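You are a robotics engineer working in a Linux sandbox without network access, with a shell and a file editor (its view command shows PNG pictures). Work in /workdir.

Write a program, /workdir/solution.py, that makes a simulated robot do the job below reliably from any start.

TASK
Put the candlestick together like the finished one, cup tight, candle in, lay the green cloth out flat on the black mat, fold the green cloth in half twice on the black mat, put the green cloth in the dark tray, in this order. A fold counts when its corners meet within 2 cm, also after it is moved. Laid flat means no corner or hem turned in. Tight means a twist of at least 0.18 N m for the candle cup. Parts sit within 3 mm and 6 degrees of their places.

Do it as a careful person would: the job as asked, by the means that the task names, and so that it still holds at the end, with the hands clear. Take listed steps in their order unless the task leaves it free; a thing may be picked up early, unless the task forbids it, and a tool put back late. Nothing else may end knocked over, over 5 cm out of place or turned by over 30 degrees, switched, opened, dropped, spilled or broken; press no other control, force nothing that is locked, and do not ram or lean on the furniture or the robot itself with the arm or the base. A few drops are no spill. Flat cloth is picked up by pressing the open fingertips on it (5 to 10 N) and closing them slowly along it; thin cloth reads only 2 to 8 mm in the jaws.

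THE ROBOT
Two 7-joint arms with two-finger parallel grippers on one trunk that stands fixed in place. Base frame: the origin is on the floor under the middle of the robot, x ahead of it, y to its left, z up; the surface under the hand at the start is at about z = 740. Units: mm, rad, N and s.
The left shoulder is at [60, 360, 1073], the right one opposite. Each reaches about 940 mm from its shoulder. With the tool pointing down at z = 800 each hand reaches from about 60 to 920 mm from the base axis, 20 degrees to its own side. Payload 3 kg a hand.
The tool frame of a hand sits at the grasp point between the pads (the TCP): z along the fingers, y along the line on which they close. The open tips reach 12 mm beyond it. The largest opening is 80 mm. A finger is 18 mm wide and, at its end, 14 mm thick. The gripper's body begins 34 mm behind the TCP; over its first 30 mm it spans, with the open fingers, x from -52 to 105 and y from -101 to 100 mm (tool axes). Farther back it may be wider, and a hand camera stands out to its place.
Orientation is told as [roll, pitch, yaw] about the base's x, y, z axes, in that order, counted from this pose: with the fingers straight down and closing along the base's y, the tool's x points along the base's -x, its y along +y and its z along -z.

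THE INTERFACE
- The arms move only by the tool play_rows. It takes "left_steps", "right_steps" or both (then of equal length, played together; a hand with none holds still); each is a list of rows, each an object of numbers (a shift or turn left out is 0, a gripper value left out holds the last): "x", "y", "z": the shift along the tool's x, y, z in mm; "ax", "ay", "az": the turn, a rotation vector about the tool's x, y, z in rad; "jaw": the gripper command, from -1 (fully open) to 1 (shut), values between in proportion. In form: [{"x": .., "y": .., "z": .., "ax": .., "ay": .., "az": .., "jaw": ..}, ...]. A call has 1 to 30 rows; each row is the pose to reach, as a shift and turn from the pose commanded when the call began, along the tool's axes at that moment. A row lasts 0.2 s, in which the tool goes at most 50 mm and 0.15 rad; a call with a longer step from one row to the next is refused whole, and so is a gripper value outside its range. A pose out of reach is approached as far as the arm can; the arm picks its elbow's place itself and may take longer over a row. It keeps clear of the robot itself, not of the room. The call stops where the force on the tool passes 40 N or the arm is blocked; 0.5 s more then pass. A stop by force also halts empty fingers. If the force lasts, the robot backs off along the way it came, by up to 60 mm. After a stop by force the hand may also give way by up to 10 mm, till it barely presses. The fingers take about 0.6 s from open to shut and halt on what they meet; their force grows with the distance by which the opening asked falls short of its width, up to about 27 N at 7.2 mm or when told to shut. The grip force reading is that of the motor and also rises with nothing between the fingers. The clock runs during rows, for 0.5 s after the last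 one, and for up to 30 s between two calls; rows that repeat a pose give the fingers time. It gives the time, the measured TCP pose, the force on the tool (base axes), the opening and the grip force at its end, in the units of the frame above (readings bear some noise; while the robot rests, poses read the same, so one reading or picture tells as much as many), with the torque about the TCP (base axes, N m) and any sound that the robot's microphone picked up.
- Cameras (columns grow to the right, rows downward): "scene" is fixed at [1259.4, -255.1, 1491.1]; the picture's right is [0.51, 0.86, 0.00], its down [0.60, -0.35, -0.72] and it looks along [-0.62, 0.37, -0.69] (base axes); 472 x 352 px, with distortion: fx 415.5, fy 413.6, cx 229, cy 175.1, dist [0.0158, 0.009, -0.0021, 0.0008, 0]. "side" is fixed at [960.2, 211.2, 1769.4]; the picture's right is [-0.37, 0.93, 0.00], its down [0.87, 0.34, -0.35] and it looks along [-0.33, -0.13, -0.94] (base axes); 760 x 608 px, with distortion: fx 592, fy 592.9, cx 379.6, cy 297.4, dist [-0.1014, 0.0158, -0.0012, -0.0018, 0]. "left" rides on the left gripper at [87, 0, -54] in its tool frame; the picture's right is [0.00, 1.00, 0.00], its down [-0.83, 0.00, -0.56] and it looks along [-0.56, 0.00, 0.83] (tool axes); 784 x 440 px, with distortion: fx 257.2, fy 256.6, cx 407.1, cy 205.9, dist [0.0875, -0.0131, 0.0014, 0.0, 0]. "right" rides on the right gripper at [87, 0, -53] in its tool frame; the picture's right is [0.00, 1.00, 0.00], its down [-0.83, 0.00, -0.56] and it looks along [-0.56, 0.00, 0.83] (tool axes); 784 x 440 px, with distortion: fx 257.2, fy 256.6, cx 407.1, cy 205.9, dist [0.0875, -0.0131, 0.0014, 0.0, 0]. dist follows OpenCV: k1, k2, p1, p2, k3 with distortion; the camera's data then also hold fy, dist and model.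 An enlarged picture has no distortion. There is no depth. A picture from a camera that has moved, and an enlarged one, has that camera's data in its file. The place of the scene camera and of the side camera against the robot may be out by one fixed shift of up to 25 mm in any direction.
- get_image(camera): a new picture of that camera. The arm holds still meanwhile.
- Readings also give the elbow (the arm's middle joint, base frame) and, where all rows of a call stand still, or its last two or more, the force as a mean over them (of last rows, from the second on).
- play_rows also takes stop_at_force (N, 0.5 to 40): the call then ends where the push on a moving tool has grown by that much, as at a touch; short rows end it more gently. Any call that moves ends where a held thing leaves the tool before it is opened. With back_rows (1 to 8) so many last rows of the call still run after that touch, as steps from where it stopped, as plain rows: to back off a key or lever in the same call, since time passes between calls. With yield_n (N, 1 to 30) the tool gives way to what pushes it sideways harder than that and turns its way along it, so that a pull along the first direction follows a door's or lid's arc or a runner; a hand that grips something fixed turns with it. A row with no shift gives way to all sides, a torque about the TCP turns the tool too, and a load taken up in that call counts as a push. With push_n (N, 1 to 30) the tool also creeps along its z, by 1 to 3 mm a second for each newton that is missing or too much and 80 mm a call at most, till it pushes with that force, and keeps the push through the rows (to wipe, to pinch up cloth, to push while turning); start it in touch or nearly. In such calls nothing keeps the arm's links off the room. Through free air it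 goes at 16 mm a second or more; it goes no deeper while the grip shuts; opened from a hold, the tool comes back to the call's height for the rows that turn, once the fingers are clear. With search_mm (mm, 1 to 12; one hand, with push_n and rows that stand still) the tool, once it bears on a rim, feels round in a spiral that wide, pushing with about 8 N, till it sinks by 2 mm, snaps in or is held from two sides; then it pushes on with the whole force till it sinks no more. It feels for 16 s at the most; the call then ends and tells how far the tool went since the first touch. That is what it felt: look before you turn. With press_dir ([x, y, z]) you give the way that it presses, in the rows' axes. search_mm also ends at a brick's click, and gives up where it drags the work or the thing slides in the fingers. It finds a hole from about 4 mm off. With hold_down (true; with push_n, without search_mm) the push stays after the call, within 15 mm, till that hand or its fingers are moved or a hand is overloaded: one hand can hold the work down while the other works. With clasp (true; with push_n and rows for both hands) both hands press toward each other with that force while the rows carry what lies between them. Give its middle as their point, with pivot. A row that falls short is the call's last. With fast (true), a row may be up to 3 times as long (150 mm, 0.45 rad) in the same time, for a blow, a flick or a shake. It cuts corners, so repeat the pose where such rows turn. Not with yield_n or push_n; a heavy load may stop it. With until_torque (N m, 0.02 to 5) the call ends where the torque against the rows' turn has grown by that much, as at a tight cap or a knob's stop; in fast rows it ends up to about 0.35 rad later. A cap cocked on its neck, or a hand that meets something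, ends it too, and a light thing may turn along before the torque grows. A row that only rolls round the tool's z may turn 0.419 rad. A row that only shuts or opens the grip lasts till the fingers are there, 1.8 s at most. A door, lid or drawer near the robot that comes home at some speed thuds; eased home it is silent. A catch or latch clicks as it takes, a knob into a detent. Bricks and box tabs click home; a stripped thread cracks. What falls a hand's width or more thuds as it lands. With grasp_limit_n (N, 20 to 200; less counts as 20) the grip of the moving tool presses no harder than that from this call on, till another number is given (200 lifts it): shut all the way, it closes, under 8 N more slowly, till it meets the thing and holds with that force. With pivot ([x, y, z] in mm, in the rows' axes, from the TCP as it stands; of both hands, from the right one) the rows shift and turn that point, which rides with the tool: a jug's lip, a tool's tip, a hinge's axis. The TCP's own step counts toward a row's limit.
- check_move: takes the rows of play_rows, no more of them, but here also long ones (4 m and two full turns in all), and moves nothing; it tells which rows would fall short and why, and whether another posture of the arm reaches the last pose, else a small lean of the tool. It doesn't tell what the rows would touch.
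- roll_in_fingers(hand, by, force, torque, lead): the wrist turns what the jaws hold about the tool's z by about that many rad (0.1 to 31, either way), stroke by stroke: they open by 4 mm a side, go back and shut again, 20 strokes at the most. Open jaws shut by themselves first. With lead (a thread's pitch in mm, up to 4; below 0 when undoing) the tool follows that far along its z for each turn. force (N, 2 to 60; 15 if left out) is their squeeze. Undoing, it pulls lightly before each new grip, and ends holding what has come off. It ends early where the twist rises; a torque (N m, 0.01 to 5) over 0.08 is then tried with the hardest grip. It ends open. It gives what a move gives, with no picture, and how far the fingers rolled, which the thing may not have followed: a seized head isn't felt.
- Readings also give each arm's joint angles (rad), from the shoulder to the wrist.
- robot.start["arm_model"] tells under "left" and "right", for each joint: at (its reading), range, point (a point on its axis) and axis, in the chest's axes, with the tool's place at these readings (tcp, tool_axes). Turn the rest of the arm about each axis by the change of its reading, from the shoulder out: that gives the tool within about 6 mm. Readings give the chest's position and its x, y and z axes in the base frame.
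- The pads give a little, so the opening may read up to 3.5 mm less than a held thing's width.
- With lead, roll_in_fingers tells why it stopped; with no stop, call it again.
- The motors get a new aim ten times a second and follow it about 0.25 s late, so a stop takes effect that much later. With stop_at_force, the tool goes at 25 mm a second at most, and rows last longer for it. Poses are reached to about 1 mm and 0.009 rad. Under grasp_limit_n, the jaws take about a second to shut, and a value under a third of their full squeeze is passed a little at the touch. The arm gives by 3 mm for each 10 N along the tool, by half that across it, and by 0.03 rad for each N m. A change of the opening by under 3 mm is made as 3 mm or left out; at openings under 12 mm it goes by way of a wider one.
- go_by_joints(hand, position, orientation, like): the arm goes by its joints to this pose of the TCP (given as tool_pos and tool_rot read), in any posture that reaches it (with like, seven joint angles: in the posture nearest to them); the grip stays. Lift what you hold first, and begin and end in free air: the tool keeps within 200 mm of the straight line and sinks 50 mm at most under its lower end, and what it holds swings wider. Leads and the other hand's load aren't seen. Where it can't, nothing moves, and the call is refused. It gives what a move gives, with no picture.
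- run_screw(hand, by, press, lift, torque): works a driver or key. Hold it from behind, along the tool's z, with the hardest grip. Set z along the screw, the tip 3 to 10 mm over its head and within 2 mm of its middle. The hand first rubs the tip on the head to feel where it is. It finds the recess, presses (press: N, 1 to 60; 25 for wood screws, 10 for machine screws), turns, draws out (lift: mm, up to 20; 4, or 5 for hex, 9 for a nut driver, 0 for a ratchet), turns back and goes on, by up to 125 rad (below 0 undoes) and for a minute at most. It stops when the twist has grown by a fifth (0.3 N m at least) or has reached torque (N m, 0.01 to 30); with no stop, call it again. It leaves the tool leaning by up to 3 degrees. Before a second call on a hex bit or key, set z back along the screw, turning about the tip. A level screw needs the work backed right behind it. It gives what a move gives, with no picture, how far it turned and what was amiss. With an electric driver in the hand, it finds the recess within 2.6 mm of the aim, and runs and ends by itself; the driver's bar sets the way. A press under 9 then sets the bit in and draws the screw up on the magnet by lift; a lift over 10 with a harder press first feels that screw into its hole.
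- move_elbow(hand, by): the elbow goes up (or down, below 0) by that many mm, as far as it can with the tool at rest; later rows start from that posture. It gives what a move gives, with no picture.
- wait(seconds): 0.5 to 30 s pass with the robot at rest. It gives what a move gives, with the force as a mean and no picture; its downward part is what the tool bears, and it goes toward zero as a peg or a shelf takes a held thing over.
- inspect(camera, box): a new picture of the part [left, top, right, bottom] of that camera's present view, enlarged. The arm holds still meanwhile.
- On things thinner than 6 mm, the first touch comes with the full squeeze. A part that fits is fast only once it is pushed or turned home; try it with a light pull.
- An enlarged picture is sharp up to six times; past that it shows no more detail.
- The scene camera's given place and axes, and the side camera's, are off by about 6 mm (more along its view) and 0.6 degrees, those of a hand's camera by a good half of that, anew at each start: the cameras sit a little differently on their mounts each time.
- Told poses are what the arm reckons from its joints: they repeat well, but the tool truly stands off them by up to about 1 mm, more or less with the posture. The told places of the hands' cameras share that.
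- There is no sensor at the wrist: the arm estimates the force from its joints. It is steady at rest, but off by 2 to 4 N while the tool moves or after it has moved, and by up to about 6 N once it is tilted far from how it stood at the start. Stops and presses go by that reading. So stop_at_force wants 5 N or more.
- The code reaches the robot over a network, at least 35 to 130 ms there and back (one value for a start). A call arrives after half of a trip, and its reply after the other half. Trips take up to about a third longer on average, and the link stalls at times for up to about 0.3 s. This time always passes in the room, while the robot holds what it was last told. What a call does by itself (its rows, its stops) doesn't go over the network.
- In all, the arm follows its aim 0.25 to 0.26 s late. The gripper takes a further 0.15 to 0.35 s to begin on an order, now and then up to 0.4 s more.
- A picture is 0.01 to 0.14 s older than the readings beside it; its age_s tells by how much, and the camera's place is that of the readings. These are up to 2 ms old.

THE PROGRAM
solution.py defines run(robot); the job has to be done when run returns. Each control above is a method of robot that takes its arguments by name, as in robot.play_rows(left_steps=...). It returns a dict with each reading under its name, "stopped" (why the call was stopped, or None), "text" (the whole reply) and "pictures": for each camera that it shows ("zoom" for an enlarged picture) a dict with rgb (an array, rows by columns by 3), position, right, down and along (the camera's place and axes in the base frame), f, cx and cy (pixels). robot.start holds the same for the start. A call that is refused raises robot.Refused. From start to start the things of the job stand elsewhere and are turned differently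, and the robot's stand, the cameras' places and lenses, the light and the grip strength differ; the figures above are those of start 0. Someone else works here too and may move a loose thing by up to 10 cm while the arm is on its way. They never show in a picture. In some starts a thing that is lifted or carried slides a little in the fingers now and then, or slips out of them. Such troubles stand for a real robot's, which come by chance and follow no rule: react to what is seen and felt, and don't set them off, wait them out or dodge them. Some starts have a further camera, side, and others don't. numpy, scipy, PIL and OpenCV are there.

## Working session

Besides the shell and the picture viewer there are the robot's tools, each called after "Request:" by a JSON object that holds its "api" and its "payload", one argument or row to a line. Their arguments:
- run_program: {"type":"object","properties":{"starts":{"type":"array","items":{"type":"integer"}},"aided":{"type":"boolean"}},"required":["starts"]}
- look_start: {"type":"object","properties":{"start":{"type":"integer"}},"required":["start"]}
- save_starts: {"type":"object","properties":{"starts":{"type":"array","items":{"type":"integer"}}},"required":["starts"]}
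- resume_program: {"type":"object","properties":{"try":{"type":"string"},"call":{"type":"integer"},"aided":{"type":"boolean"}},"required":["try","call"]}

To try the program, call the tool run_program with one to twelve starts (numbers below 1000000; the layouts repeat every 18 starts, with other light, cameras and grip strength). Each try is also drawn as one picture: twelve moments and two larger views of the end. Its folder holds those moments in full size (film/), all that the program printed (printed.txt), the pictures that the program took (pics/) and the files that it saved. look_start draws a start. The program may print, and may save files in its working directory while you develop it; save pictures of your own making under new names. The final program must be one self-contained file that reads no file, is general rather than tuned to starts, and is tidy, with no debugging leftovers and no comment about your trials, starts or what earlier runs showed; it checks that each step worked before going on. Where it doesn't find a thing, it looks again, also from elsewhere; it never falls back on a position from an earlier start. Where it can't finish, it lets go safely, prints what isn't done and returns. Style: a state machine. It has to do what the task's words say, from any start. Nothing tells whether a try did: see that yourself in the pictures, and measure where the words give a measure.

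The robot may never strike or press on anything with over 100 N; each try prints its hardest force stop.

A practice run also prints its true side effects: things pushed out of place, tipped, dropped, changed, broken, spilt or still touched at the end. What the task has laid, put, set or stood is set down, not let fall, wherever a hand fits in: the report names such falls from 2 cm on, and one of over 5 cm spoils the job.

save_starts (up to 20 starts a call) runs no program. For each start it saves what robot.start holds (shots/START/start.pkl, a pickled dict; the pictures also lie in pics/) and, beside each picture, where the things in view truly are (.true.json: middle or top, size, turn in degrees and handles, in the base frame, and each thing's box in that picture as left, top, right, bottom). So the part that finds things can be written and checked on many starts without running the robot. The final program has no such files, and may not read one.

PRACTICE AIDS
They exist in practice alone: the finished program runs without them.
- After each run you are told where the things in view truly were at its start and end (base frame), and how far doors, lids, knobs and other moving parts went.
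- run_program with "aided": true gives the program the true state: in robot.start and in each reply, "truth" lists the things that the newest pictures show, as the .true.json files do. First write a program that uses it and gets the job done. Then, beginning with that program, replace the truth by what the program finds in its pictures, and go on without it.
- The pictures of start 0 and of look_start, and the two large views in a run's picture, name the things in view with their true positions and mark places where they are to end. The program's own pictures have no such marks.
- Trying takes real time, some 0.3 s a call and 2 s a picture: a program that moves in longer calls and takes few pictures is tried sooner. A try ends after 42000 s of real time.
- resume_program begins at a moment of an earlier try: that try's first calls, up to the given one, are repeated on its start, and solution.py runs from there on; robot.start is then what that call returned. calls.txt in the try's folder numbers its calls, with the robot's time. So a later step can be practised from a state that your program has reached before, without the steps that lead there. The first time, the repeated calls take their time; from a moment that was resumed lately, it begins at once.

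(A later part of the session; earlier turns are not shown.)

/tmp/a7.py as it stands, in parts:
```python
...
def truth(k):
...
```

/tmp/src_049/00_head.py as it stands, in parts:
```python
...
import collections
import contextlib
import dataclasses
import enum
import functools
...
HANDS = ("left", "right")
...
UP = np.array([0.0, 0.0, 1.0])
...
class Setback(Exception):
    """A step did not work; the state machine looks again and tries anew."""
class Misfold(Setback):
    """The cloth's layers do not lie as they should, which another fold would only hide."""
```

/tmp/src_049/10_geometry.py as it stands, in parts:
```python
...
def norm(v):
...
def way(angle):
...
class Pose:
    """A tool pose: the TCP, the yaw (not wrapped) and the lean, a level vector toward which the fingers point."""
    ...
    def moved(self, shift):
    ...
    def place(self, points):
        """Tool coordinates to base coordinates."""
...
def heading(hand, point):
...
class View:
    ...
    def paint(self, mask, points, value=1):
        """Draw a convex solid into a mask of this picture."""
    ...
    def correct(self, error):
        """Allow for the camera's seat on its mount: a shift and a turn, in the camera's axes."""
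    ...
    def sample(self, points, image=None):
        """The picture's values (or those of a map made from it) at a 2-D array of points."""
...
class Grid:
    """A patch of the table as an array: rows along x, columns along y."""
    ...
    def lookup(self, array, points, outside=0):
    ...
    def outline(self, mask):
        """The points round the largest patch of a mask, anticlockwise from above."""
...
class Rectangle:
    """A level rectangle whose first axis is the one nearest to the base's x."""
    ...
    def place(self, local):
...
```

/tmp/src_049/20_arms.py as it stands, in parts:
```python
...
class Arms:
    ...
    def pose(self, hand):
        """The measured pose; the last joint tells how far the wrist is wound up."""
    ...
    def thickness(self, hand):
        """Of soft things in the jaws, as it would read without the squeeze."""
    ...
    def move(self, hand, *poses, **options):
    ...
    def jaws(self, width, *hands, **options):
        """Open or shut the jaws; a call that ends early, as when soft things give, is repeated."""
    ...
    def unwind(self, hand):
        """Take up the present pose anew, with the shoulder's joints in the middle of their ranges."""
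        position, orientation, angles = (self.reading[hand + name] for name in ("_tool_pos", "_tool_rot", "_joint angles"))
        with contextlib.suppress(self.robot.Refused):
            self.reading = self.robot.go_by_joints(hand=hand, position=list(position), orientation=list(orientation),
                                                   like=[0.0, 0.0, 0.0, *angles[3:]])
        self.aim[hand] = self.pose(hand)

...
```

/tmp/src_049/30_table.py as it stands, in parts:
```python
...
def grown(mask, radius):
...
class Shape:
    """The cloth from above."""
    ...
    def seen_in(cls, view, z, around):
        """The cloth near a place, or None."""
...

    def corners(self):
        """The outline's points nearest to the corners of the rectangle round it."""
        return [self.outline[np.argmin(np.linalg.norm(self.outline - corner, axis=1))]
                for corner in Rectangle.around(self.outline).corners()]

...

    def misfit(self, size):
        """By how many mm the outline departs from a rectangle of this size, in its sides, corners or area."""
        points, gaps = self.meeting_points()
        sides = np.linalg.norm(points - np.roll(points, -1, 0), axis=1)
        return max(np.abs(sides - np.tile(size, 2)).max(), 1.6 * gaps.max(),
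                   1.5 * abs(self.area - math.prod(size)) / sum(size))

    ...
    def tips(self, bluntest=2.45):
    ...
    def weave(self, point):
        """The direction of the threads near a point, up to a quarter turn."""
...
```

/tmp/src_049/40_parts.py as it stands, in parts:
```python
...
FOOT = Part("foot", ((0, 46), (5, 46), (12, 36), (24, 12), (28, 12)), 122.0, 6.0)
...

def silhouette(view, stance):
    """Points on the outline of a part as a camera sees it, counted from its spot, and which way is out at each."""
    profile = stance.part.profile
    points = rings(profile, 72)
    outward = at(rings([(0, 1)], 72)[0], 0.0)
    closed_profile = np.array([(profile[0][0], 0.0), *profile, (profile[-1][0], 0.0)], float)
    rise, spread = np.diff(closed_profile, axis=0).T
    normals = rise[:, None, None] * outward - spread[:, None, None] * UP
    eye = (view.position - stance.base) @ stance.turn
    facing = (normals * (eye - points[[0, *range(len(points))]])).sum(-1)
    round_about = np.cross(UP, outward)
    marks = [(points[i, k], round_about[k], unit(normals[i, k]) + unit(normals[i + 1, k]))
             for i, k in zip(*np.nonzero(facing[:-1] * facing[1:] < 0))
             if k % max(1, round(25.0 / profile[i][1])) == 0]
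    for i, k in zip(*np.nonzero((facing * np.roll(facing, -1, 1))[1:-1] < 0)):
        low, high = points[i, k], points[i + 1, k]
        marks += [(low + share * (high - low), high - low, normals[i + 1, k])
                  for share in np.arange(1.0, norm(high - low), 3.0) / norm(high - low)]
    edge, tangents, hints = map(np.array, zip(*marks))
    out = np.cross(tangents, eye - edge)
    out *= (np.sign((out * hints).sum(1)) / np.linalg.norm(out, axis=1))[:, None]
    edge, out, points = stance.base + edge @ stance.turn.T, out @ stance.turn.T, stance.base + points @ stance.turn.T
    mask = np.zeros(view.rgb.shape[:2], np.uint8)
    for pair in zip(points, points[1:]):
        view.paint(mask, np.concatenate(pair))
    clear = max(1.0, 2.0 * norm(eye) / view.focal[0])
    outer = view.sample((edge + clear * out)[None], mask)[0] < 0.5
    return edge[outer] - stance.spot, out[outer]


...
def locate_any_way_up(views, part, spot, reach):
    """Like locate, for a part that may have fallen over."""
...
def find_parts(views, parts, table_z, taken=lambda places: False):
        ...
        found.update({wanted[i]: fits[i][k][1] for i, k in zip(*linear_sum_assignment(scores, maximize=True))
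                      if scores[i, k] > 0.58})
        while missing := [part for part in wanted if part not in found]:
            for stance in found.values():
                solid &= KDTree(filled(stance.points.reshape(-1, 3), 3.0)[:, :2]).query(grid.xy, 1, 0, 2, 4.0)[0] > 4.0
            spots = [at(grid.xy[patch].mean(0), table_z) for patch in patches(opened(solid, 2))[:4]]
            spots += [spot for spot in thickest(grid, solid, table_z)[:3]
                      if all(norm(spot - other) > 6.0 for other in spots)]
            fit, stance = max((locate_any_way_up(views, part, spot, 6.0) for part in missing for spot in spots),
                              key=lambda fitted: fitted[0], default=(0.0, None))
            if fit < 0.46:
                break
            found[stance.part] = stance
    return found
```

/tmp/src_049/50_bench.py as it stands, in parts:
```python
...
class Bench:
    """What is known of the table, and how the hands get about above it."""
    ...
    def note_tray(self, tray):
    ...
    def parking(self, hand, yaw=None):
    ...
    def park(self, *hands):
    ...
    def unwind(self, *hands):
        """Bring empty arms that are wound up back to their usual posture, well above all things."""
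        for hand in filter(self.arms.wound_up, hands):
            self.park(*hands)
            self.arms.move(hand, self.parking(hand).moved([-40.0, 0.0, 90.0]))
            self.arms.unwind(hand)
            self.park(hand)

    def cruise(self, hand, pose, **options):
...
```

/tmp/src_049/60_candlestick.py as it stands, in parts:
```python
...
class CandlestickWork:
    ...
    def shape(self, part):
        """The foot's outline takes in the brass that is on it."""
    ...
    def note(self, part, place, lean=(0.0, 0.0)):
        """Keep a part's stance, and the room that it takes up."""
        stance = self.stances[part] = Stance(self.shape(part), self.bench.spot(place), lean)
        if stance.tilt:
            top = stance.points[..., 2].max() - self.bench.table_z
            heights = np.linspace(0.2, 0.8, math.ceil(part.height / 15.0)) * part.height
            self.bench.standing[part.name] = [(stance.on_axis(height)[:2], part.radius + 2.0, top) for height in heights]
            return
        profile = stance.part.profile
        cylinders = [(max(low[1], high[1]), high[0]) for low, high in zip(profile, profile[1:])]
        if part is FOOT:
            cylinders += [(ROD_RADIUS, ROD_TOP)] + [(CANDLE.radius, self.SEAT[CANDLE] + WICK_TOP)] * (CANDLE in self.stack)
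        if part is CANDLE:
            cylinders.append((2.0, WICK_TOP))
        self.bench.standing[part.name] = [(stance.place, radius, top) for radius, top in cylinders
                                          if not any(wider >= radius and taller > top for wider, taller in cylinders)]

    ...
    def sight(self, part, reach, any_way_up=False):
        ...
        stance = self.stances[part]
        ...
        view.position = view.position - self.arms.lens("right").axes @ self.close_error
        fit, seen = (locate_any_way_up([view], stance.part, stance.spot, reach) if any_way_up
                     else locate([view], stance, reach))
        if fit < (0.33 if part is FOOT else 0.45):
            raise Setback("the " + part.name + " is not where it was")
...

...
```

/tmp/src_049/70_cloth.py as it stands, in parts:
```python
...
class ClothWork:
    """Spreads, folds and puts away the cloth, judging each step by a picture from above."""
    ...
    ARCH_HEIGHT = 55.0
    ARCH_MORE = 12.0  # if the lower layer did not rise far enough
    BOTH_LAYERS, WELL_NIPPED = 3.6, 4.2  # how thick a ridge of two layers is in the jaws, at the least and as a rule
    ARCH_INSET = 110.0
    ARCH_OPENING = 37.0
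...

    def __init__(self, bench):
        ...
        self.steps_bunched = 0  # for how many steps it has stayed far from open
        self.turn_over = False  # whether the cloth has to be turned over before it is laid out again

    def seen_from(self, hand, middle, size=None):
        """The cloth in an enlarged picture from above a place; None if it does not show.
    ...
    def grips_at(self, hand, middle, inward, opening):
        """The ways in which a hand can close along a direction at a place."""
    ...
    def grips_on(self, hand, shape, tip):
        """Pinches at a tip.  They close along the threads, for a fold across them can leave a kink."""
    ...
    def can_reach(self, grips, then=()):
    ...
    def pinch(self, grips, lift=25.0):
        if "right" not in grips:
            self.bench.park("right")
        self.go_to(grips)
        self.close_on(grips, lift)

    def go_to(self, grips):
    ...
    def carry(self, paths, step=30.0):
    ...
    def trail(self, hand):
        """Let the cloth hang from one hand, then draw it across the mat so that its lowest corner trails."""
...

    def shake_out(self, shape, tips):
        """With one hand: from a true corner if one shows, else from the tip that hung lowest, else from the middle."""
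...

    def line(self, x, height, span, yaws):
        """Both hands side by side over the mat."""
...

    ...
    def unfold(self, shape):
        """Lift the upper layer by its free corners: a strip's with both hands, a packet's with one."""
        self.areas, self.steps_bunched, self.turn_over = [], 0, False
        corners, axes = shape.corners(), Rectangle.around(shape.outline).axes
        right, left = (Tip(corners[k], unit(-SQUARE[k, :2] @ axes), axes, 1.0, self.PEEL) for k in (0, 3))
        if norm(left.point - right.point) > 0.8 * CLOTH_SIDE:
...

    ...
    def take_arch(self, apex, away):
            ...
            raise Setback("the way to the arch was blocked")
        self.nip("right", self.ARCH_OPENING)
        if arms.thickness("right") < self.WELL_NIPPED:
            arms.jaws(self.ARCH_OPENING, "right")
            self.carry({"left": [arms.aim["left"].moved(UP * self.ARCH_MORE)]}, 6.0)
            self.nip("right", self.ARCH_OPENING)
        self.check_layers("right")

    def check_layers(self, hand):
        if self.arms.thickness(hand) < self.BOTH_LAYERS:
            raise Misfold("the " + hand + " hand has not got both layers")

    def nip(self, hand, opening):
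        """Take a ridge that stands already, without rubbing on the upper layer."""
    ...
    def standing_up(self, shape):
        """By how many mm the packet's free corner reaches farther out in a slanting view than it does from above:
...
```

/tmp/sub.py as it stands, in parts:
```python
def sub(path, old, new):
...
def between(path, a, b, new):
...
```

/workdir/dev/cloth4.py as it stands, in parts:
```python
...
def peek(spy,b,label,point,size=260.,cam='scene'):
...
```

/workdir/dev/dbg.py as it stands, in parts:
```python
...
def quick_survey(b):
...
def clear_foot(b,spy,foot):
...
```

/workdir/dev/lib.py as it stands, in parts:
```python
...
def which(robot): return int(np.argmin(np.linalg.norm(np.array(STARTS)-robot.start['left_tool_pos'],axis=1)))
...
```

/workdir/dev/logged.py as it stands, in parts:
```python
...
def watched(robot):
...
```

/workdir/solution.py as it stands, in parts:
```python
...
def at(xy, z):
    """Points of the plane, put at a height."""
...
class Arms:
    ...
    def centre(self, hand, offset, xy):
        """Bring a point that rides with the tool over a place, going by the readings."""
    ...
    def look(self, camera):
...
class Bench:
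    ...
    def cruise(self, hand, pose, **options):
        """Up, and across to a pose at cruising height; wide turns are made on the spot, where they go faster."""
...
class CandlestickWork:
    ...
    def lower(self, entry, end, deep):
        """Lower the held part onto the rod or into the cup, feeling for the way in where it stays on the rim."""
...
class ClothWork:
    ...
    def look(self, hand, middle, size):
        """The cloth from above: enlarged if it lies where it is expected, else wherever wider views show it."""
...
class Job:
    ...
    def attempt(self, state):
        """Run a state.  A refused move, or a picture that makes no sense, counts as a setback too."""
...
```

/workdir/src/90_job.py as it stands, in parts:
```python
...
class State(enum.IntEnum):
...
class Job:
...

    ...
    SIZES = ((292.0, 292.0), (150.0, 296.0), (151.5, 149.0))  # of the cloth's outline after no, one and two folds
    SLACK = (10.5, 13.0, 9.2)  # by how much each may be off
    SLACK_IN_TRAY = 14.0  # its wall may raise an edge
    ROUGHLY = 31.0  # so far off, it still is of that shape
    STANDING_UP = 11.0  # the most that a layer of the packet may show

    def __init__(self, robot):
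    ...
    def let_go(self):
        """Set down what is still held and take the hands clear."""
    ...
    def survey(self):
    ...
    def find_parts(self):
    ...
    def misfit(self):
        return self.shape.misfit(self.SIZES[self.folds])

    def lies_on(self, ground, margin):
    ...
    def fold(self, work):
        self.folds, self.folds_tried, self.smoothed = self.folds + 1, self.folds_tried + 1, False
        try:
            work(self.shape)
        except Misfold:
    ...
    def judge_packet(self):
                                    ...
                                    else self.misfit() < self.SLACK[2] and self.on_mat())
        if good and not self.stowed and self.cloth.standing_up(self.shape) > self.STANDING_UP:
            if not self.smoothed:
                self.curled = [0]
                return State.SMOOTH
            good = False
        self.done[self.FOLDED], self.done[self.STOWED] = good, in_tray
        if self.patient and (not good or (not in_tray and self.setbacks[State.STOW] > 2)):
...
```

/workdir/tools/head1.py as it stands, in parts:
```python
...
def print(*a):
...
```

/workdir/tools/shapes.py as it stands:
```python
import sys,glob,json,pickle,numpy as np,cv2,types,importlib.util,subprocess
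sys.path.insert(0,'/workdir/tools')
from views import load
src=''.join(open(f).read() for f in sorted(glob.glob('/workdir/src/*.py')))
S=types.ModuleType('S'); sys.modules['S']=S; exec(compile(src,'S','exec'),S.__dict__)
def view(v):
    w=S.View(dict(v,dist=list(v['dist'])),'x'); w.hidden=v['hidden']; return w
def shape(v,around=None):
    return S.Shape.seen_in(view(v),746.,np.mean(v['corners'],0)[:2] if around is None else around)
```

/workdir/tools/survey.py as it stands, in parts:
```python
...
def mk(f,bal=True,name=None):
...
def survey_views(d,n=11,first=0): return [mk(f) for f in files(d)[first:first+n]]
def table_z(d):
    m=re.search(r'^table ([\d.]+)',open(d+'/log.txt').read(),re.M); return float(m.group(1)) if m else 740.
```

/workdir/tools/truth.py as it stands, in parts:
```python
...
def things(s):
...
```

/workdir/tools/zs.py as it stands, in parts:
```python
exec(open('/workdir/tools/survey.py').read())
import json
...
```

View /tmp/m86.png

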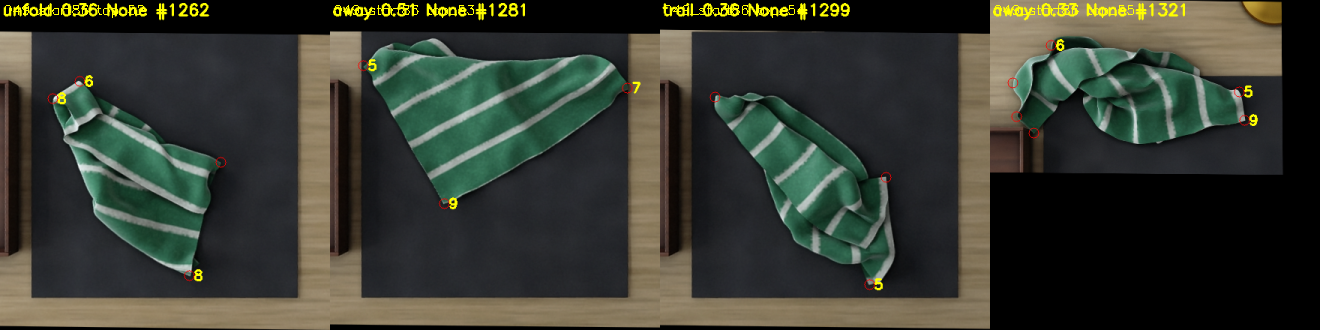

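```bash
cd /workdir; cat > /tmp/e1.py <<'EOF'
exec(open('/workdir/tools/sub.py').read())
C='/workdir/src/70_cloth.py'; J='/workdir/src/90_job.py'; B='/workdir/src/50_bench.py'; A='/workdir/src/20_arms.py'; T='/workdir/src/30_table.py'
# 1 park the other hand
sub(C,'''        if "right" not in grips:
            self.bench.park("right")
        self.go_to(grips)
''','''        self.bench.park("left" if "right" in grips else "right")
        self.go_to(grips)
''')
sub(C,'''        self.areas, self.steps_bunched, self.turn_over = [], 0, False
        corners, axes''','''        self.areas, self.steps_bunched, self.turn_over = [], 0, False
        self.bench.park("left")
        corners, axes''')
# 2 edge pinches
between(C,'    def shake_out(self','    def line(self','''    def single_grips(self, shape, tips):
        """Grips for one hand, best first: at a true corner, at the tip that hung lowest, in the middle, at any edge."""
        origin = self.let_go[0][0] if self.let_go else shape.centre
        reach = max((norm(tip.point - origin) for tip in tips), default=0.0)
        choices = [(grip.cost - 1.5 * max(tip.likeness - 0.4, 0) - norm(tip.point - origin) / reach
                    + (0.3 if hand == "right" else 0.0) + 0.02 * abs(grip.pose.yaw - self.arms.aim[hand].yaw),
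                    hand, grip, tip.likeness) for tip in tips for hand in HANDS for grip in self.grips_on(hand, shape, tip)]
        free = self.bench.grid.lookup(self.bench.top & (self.bench.padded[2][1] < 0), shape.grid.xy, False)
        depth = ndimage.distance_transform_edt(shape.mask & free)
        middle = shape.grid.xy[np.unravel_index(np.argmax(depth), depth.shape)]
        choices += [(0.2 + grip.cost, hand, grip, 0.0) for hand in HANDS for turn in (0, 1)
                    for grip in self.grips_at(hand, middle, way(shape.weave(middle) + turn * math.pi / 2), 64.0)]
        yield from sorted(choices, key=lambda choice: choice[0])[:10]
        choices = [(grip.cost, hand, grip, 0.0) for point, hand, turn in itertools.product(shape.rim(), HANDS, (0, 1))
                   for grip in self.grips_at(hand, point, way(heading(hand, point) + turn * math.pi / 2), self.OPENING)]
        yield from sorted(choices, key=lambda choice: choice[0])[:10]

    def shake_out(self, shape, tips):
        """Lift the cloth with one hand and trail it over the mat."""
        self.areas, self.turn_over = [], False
        for _, hand, grip, likeness in self.single_grips(shape, tips):
            if self.can_reach({hand: grip}):
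                self.pinch({hand: grip})
                self.let_go = [(self.trail(hand), likeness)]
                return
        raise Setback("no part of the cloth can be pinched")

''')
sub(T,'''    def corners(self):
        """The outline's points''','''    def rim(self):
        """Points a finger's width inside the outline, all round."""
        return self.grid.outline(~grown(~self.mask, 14))[::30]

    def corners(self):
        """The outline's points''')
# 4 F2 policy
sub(C,'''    ARCH_MORE = 12.0  # if the lower layer did not rise far enough
    BOTH_LAYERS, WELL_NIPPED = 3.6, 4.2  # how thick a ridge of two layers is in the jaws, at the least and as a rule
''','''    BOTH_LAYERS = {"left": (3.6, 25.0), "right": (4.2, 6.8)}  # how thick a clean ridge of two layers is in the jaws
''')
sub(C,'''        self.nip("right", self.ARCH_OPENING)
        if arms.thickness("right") < self.WELL_NIPPED:
            arms.jaws(self.ARCH_OPENING, "right")
            self.carry({"left": [arms.aim["left"].moved(UP * self.ARCH_MORE)]}, 6.0)
            self.nip("right", self.ARCH_OPENING)
        self.check_layers("right")

    def check_layers(self, hand):
        if self.arms.thickness(hand) < self.BOTH_LAYERS:
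            raise Misfold("the " + hand + " hand has not got both layers")
''','''        self.nip("right", self.ARCH_OPENING)
        self.check_layers("right")

    def check_layers(self, hand):
        least, most = self.BOTH_LAYERS[hand]
        if self.choosy and not least <= self.arms.thickness(hand) <= most:
            raise Misfold("the " + hand + " hand has not got both layers cleanly")
''')
sub(C,'''        self.turn_over = False  # whether the cloth has to be turned over before it is laid out again
''','''        self.turn_over = False  # whether the cloth has to be turned over before it is laid out again
        self.choosy = True  # whether a doubtful grip is given up
''')
sub(J,'''        self.folds, self.folds_tried, self.smoothed = self.folds + 1, self.folds_tried + 1, False
''','''        self.folds, self.folds_tried, self.smoothed = self.folds + 1, self.folds_tried + 1, False
        self.cloth.choosy = self.patient
''')
sub(J,'SLACK = (10.5, 13.0, 9.2)','SLACK = (10.5, 10.2, 9.2)')
# 5 tray, standing
sub(T,'''    def misfit(self, size):
        """By how many mm the outline departs from a rectangle of this size, in its sides, corners or area."""''','''    def misfit(self, size, corners=(0, 1, 2, 3)):
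        """By how many mm the outline departs from a rectangle of this size, in its sides, these corners or its area."""''')
sub(T,'1.6 * gaps.max(),','1.6 * gaps[list(corners)].max(),')
sub(J,'''        return self.shape.misfit(self.SIZES[self.folds])
''','''        """The corner that the packet was carried by stays blunt; none of the cloth's own corners lies there."""
        return self.shape.misfit(self.SIZES[self.folds], (0, 1, 3) if self.stowed else (0, 1, 2, 3))
''')
sub(J,'''    STANDING_UP = 11.0  # the most that a layer of the packet may show
''','''    STANDING_UP = (7.5, 11.0)  # a layer of the packet that shows so much is pressed down, and the most that it may
''')
sub(J,'''        if good and not self.stowed and self.cloth.standing_up(self.shape) > self.STANDING_UP:
            if not self.smoothed:
                self.curled = [0]
                return State.SMOOTH
            good = False
''','''        if good and not self.stowed:
            standing = self.cloth.standing_up(self.shape)
            if standing > self.STANDING_UP[0] and not self.smoothed:
                self.curled = [0]
                return State.SMOOTH
            good = standing < self.STANDING_UP[1]
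''')
# 6 unwinding
sub(B,'''        """Bring empty arms that are wound up back to their usual posture, well above all things."""
        for hand in filter(self.arms.wound_up, hands):
            self.park(*hands)
            self.arms.move(hand, self.parking(hand).moved([-40.0, 0.0, 90.0]))
            self.arms.unwind(hand)
            self.park(hand)
''','''        """Bring empty arms that are wound up back to their usual posture: well above all things, and far enough
        out for the upper arm to lean forward."""
        for hand in filter(self.arms.wound_up, hands):
            self.park(*hands)
            self.arms.move(hand, self.parking(hand).moved([140.0, 0.0, 90.0]))
            self.arms.unwind(hand)
''')
sub(A,'like=[0.0, 0.0, 0.0, *angles[3:]])','like=[0.0, 0.3, 0.3, *angles[3:]])')
EOF
python /tmp/e1.py; grep -n "unwind" src/*.py; python tools/build.py; python /tmp/t91.py
```

```text
src/20_arms.py:166:    def unwind(self, hand):
src/50_bench.py:130:    def unwind(self, *hands):
src/50_bench.py:136:            self.arms.unwind(hand)
src/70_cloth.py:140:                self.bench.unwind(hand)
src/90_job.py:74:                self.bench.unwind(*HANDS)
src/90_job.py:143:        self.bench.unwind(*HANDS)
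2716 lines
0 18.9 {'foot': ([679.0, -222.0], 0.0), 'ball': ([650.0, -144.0], 0.0), 'collar': ([905.0, -157.0], 0.0), 'drip pan': ([596.0, -209.0], 0.0), 'cup': ([784.0, -312.0], 0.0), 'candle': ([914.0, -213.0], 1.57)}
   stem at truth 0.37 [ 620.3 -171. ] [ 1.2 -1. ]
1 14.0 {'foot': ([679.0, -221.0], 0.0), 'ball': ([650.0, -143.0], 0.0), 'collar': ([904.0, -158.0], 0.0), 'drip pan': ([596.0, -209.0], 0.0), 'cup': ([784.0, -312.0], 0.0), 'candle': ([914.0, -213.0], 1.57)}
   stem at truth 0.4 [ 620.8 -170.3] [-1.2  1. ]
2 16.5 {'foot': ([679.0, -221.0], 0.0), 'ball': ([650.0, -144.0], 0.0), 'collar': ([904.0, -157.0], 0.0), 'drip pan': ([596.0, -210.0], 0.0), 'cup': ([784.0, -311.0], 0.0), 'candle': ([914.0, -213.0], 1.57)}
   stem at truth 0.36 [ 620.3 -171.2] [-1.2  1. ]
```

```bash
cd /workdir; cat > /tmp/e2.py <<'EOF'
exec(open('/workdir/tools/sub.py').read())
P='/workdir/src/40_parts.py'; H='/workdir/src/00_head.py'; S='/workdir/src/60_candlestick.py'
sub(H,'import contextlib\n','import contextlib\nimport copy\n')
sub(P,'''def silhouette(view, stance):''','''def footprint(view, stances):
    """The pixels that these parts take up in a picture."""
    mask = np.zeros_like(view.hidden)
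    for stance in stances:
        for pair in zip(stance.points, stance.points[1:]):
            view.paint(mask, np.concatenate(pair))
    return mask


def apart_from(view, stances):
    """The view with these parts hidden, for a part of the same colour shows no edge against them."""
    view = copy.copy(view)
    view.hidden = view.hidden | grown(footprint(view, stances), 2 + view.focal[0] / 200.0)
    return view


def silhouette(view, stance):''')
sub(P,'''    edge, out, points = stance.base + edge @ stance.turn.T, out @ stance.turn.T, stance.base + points @ stance.turn.T
    mask = np.zeros(view.rgb.shape[:2], np.uint8)
    for pair in zip(points, points[1:]):
        view.paint(mask, np.concatenate(pair))
    clear = max(1.0, 2.0 * norm(eye) / view.focal[0])
    outer = view.sample((edge + clear * out)[None], mask)[0] < 0.5
''','''    edge, out = stance.base + edge @ stance.turn.T, out @ stance.turn.T
    clear = max(1.0, 2.0 * norm(eye) / view.focal[0])
    outer = view.sample((edge + clear * out)[None], footprint(view, [stance]))[0] < 0.5
''')
sub(P,'''            fit, stance = max((locate_any_way_up(views, part, spot, 6.0) for part in missing for spot in spots),
''','''            rest = [apart_from(view, found.values()) for view in views]
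            fit, stance = max((locate_any_way_up(rest, part, spot, 6.0) for part in missing for spot in spots),
''')
EOF
python /tmp/e2.py; python tools/build.py; cat >> /tmp/t91.py <<'EOF'
    R=[S.apart_from(v,[s for p,s in found.items() if p is not S.STEM]) for v in V]
    fit,st=S.locate_any_way_up(R,S.STEM,np.array([621,-168,z]),6.0); print('   stem at truth, others hidden',round(fit,2),st.place,st.lean)
EOF
python /tmp/t91.py; ls tools
```

```text
2731 lines
0 12.6 {'foot': ([679.0, -222.0], 0.0), 'ball': ([650.0, -144.0], 0.0), 'collar': ([905.0, -157.0], 0.0), 'drip pan': ([596.0, -209.0], 0.0), 'cup': ([784.0, -312.0], 0.0), 'candle': ([915.0, -214.0], 1.57)}
   stem at truth 0.37 [ 620.3 -171. ] [ 1.2 -1. ]
   stem at truth, others hidden 0.42 [ 620. -171.] [ 1.2 -1. ]
1 14.0 {'foot': ([679.0, -221.0], 0.0), 'ball': ([650.0, -143.0], 0.0), 'collar': ([904.0, -158.0], 0.0), 'drip pan': ([596.0, -209.0], 0.0), 'cup': ([784.0, -312.0], 0.0), 'stem': ([622.0, -168.0], 1.57), 'candle': ([914.0, -213.0], 1.57)}
   stem at truth 0.4 [ 620.8 -170.3] [-1.2  1. ]
   stem at truth, others hidden 0.51 [ 622.2 -167.7] [ 1.3 -0.9]
2 15.9 {'foot': ([679.0, -221.0], 0.0), 'ball': ([650.0, -144.0], 0.0), 'collar': ([904.0, -157.0], 0.0), 'drip pan': ([596.0, -210.0], 0.0), 'cup': ([784.0, -311.0], 0.0), 'candle': ([914.0, -214.0], 1.57)}
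   stem at truth 0.36 [ 620.3 -171.2] [-1.2  1. ]
   stem at truth, others hidden 0.42 [ 619.3 -171.3] [ 1.2 -1. ]
arch.py
build.py
cam.py
dry_cloth2.py
dry_cloth4.py
dry_cloth5.py
dry_grasps.py
dry_job.py
dry_res.py
dry_stick.py
f1.py
f1b.py
f1c.py
f2b.py
f2c.py
fake.py
fake2.py
fake3.py
final.py
flat.py
grasps.py
head0.py
head1.py
hems.py
joints.py
layers.py
lg.py
meas.py
mont.py
off.py
overhang.py
peek.py
pick.py
pics.py
reach.py
sel.py
seq.py
shapes.py
sm.py
snaps.py
states.py
sub.py
survey.py
tops.py
truth.py
tuck.py
views.py
zs.py
```

```bash
cd /workdir; cat > /tmp/fp.py <<'EOF'
exec(open('/workdir/tools/survey.py').read())
import time,sys,dataclasses,re
for k in map(int,sys.argv[1:]):
    d=f'/workdir/runs/049_start{k}'; z=table_z(d); V=survey_views(d,13)
    t=open(d+'/log.txt').read(); m=re.search(r"^mat .*'right': array\((\[.*?\])\)",t,re.M); e=np.array(eval(m.group(1))); e[3:]/=1000
    R=[v.correct(e) for v in V if v.camera=='right']; R=R[1:6]
    rec=[]; f=S.locate_any_way_up
    def g(*a): r=f(*a); rec.append((round(r[0],2),r[1].part.name,r[1].place.round().tolist())); return r
    S.locate_any_way_up=g
    extra=[dataclasses.replace(p,name='x'+p.name) for p in (S.STEM,S.COLLAR)]
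    found=S.find_parts(R,list(S.PARTS)+extra,z); S.locate_any_way_up=f
    print(k,len(found),[(p.name,s.place.round().tolist()) for p,s in found.items() if p.name[0]=='x'],sorted(rec)[::-1][:3],flush=True)
EOF
(python /tmp/fp.py 84 85 86 87 88 89 > /tmp/fp1.txt 2>&1 &) ; python /tmp/fp.py 90 91 92 93 94 95; sleep 5; cat /tmp/fp1.txt
```

```text
90 7 [] [(0.29, 'xcollar', [700.0, -450.0]), (0.22, 'xcollar', [851.0, -386.0]), (0.21, 'xcollar', [850.0, -387.0])]
91 7 [] [(0.56, 'cup', [783.0, -311.0]), (0.43, 'xcollar', [786.0, -313.0]), (0.33, 'xcollar', [674.0, -629.0])]
92 7 [] [(0.27, 'xcollar', [701.0, -448.0]), (0.22, 'xcollar', [863.0, -421.0]), (0.22, 'xcollar', [863.0, -421.0])]
93 7 [] [(0.29, 'xcollar', [701.0, -351.0]), (0.28, 'xstem', [860.0, -696.0]), (0.23, 'xstem', [872.0, -712.0])]
94 7 [] [(0.35, 'xcollar', [674.0, -624.0]), (0.26, 'xcollar', [702.0, -452.0]), (0.23, 'xcollar', [866.0, -423.0])]
95 7 [] [(0.37, 'xcollar', [675.0, -627.0]), (0.27, 'xcollar', [702.0, -451.0]), (0.22, 'xstem', [702.0, -457.0])]
84 7 [] [(0.38, 'xcollar', [550.0, 376.0]), (0.35, 'xstem', [554.0, 368.0]), (0.3, 'xcollar', [702.0, -447.0])]
85 7 [] [(0.35, 'xcollar', [675.0, -622.0]), (0.29, 'xcollar', [702.0, -451.0]), (0.24, 'xcollar', [864.0, -422.0])]
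86 7 [] [(0.27, 'xcollar', [703.0, -451.0]), (0.2, 'xstem', [703.0, -456.0]), (0.19, 'xcollar', [861.0, -451.0])]
87 7 [] [(0.26, 'xcollar', [700.0, -454.0]), (0.25, 'xcollar', [864.0, -424.0]), (0.24, 'xcollar', [864.0, -424.0])]
88 7 [] [(0.27, 'xcollar', [702.0, -450.0]), (0.24, 'xcollar', [866.0, -422.0]), (0.21, 'xstem', [703.0, -455.0])]
89 7 [] [(0.31, 'xcollar', [675.0, -628.0]), (0.27, 'xcollar', [703.0, -450.0]), (0.24, 'xcollar', [865.0, -423.0])]
```

```bash
cd /workdir; cat > /tmp/e3.py <<'EOF'
exec(open('/workdir/tools/sub.py').read())
P='/workdir/src/40_parts.py'; S='/workdir/src/60_candlestick.py'
sub(P,'            if fit < 0.46:','            if fit < 0.41:')
sub(S,'''        fit, seen = (locate_any_way_up([view]''','''        if stance.tilt:
            view = apart_from(view, [seen for other, seen in self.stances.items() if other is not part and other.colour is part.colour])
        fit, seen = (locate_any_way_up([view]''')
sub(S,'''            view = apart_from(view, [seen for other, seen in self.stances.items() if other is not part and other.colour is part.colour])
''','''            alike = [other for other in self.stances if other is not part and other.colour is part.colour]
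            view = apart_from(view, [self.stances[other] for other in alike])
''')
sub(S,'if fit < (0.33 if part is FOOT else 0.45):','if fit < (0.33 if part is FOOT else 0.41 if stance.tilt else 0.45):')
EOF
python /tmp/e3.py; python tools/build.py; python /tmp/t91.py | grep -c "'stem'"; mkdir -p /tmp/w; cd /tmp/w; HELD=4.8 timeout 500 python /workdir/tools/dry_job.py 1 0 3 2>&1 | tail -40
```

```text
2734 lines
3
CLOTH open_further 38
CLOTH open_further 67
CLOTH fold_first 99
CLOTH fold_second 130
CLOTH stow 182
CLOTH open_further 234
CLOTH open_further 264
CLOTH fold_first 295
CLOTH fold_second 326
CLOTH stow 378
0 4 sim 403 calls 205 cpu 39 site [  786. -1071.] [0, 0, 0, 0, 0, 0, 0] {}
CLOTH open_further 39
CLOTH open_further 69
CLOTH fold_first 100
   reach! right [739.9  63.7 769. ] 1.57 [-0.  0.] -1
   reach! right [742.9  63.7 769. ] 1.57 [-0.  0.] -3
   reach! right [745.9  63.7 769. ] 1.57 [-0.  0.] -6
   reach! right [747.9  63.7 769. ] 1.57 [-0.  0.] -7
   reach! right [744.5  59.8 776.5] 1.57 [-0.  0.] -2
CLOTH fold_second 131
CLOTH stow 182
CLOTH open_further 235
CLOTH open_further 265
CLOTH fold_first 296
   reach! right [739.9  63.7 769. ] 1.57 [-0.  0.] -1
   reach! right [742.9  63.7 769. ] 1.57 [-0.  0.] -3
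   reach! right [745.9  63.7 769. ] 1.57 [-0.  0.] -6
   reach! right [747.9  63.7 769. ] 1.57 [-0.  0.] -7
   reach! right [744.5  59.8 776.5] 1.57 [-0.  0.] -2
CLOTH fold_second 327
CLOTH stow 378
3 4 sim 405 calls 206 cpu 25 site [ 750. -954.] [0, 0, 0, 0, 0, 0, 0] {}
```

```bash
cd /workdir; cat > /tmp/t86.py <<'EOF'
exec(open('/workdir/tools/survey.py').read())
import types,time
d='/workdir/runs/049_start86'; f=sorted(glob.glob(d+'/pics/*_zoom.png'),key=lambda f:int(os.path.basename(f).split('_')[0]))[-1]; print(f)
v=mk(f); sh=S.Shape.seen_in(v,746.,np.array([900.,150.])); print(sh.area,sh.centre)
b=S.Bench.__new__(S.Bench); b.table_z=740.; b.mat=S.Rectangle(np.array([760.,90]),np.array([400.,400]),0.); b.grid=S.Grid((400,-750),(1150,850),5.); b.top=b.grid.xy[...,0]>560; b.heights=np.zeros(b.grid.shape); b.standing={}
b.note_tray(S.Rectangle(np.array([755.,400]),np.array([225.,225]),0.)); b.arms=types.SimpleNamespace(aim={h:S.Pose((530,0,1060)) for h in S.HANDS})
w=S.ClothWork(b); t=time.process_time()
for c,h,g,l in w.single_grips(sh,sh.tips()): print(round(c,2),h,g.pose.point,round(g.pose.yaw,2),g.pose.lean,g.inward)
print(time.process_time()-t)
EOF
python /tmp/t86.py
```

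```text
/workdir/runs/049_start86/pics/1444_zoom.png
29351.0 [920.7 166. ]
0.25 left [863.  143.  756.1] -3.41 [ 0.2 -0.1] [0.3 1. ]
0.25 left [863.  143.  756.1] -0.26 [ 0.2 -0.1] [0.3 1. ]
0.25 left [892.  282.  756.1] -3.24 [ 0.2 -0. ] [0.1 1. ]
0.25 left [892.  282.  756.1] -0.09 [ 0.2 -0. ] [0.1 1. ]
0.25 left [870.  172.  756.1] -3.37 [ 0.2 -0.1] [0.2 1. ]
0.25 left [870.  172.  756.1] -0.23 [ 0.2 -0.1] [0.2 1. ]
0.35 left [868.  113.  756.7] -3.44 [ 0.3 -0.1] [0.3 1. ]
0.35 left [868.  113.  756.7] -0.3 [ 0.3 -0.1] [0.3 1. ]
0.35 left [902.  292.  756.7] -3.22 [ 0.3 -0. ] [0.1 1. ]
0.35 left [891.  199.  756.7] -3.33 [ 0.3 -0.1] [0.2 1. ]
1.03279794
```

```bash
cd /workdir; cat > dev/cloth6.py <<'EOF'
def run(robot):
    k=which(robot); spy,job=watched(robot); b=job.bench; w=job.cloth; attempt=job.attempt; now=['']; forced=[0]; BUDGET=3150
    job.TIME_LIMIT=job.PATIENCE=9999.
    if k!=1:
        def survey():
            quick_survey(b); b.cruise('right',Pose((700,b.mat.centre[1]-260,1060),0.3)); b.arms.look('right')
            clear_foot(b,spy,np.array(spy.truth['candlestick foot']['centre'][:2])); job.done[job.BUILT]=True
            return State.JUDGE_OPEN_CLOTH
        job.survey=survey; b.check_tray=lambda:None
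        for n in ('carry','close_on','release'):
            def g(*a,f=getattr(w,n),n=n,**kw):
                r=f(*a,**kw)
                if now[0] in('unfold','put_cloth_down'):
                    p=np.mean([b.arms.aim[h].point for h in a[0]],0); low=p[2]<830
                    if n=='release': p=at(b.mat.centre,760); low=True
                    peek(spy,b,now[0][:3]+' '+n,p-([40,0,20] if low else [0,0,70]),400.)
                return r
            setattr(w,n,g)
        cl=w.check_layers
        def check(hand):
            log('LAYERS',hand,round(b.arms.thickness(hand),1)); cl(hand)
            if hand=='right' and not forced[0]: forced[0]=1; raise Misfold('forced')
        w.check_layers=check
    def again(state):
        now[0]=state.name.lower(); new=attempt(state); rt=_time.time()-_T0
        if k==1 and new is State.JUDGE_OPEN_CLOTH: return State.END
        if k%4==0 and new is State.FOLD_SECOND and not forced[0]: forced[0]=1; log('FORCED UNFOLD'); new=State.UNFOLD
        if rt>BUDGET and new not in(State.JUDGE_OPEN_CLOTH,State.JUDGE_STRIP,State.JUDGE_PACKET,State.PUT_CLOTH_DOWN): return State.END
        return new
    job.attempt=again; job.let_go=lambda:None
    try: job.run()
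    except Exception: log(_tb.format_exc()); print(_tb.format_exc()[-300:])
    log('JOB END',spy.clock,job.done)
EOF
cp solution.py /tmp/clean_050.py; python tools/build.py lib dbg stick1 logged cloth4 cloth6; grep -n "def watched\|def cloth_report" dev/*.py
```

```text
2963 lines
dev/full.py:1:def cloth_report(job,spy,label):
dev/full.py:5:def watched(robot):
dev/logged.py:1:def cloth_report(job,spy,label):
dev/logged.py:5:def watched(robot):
```

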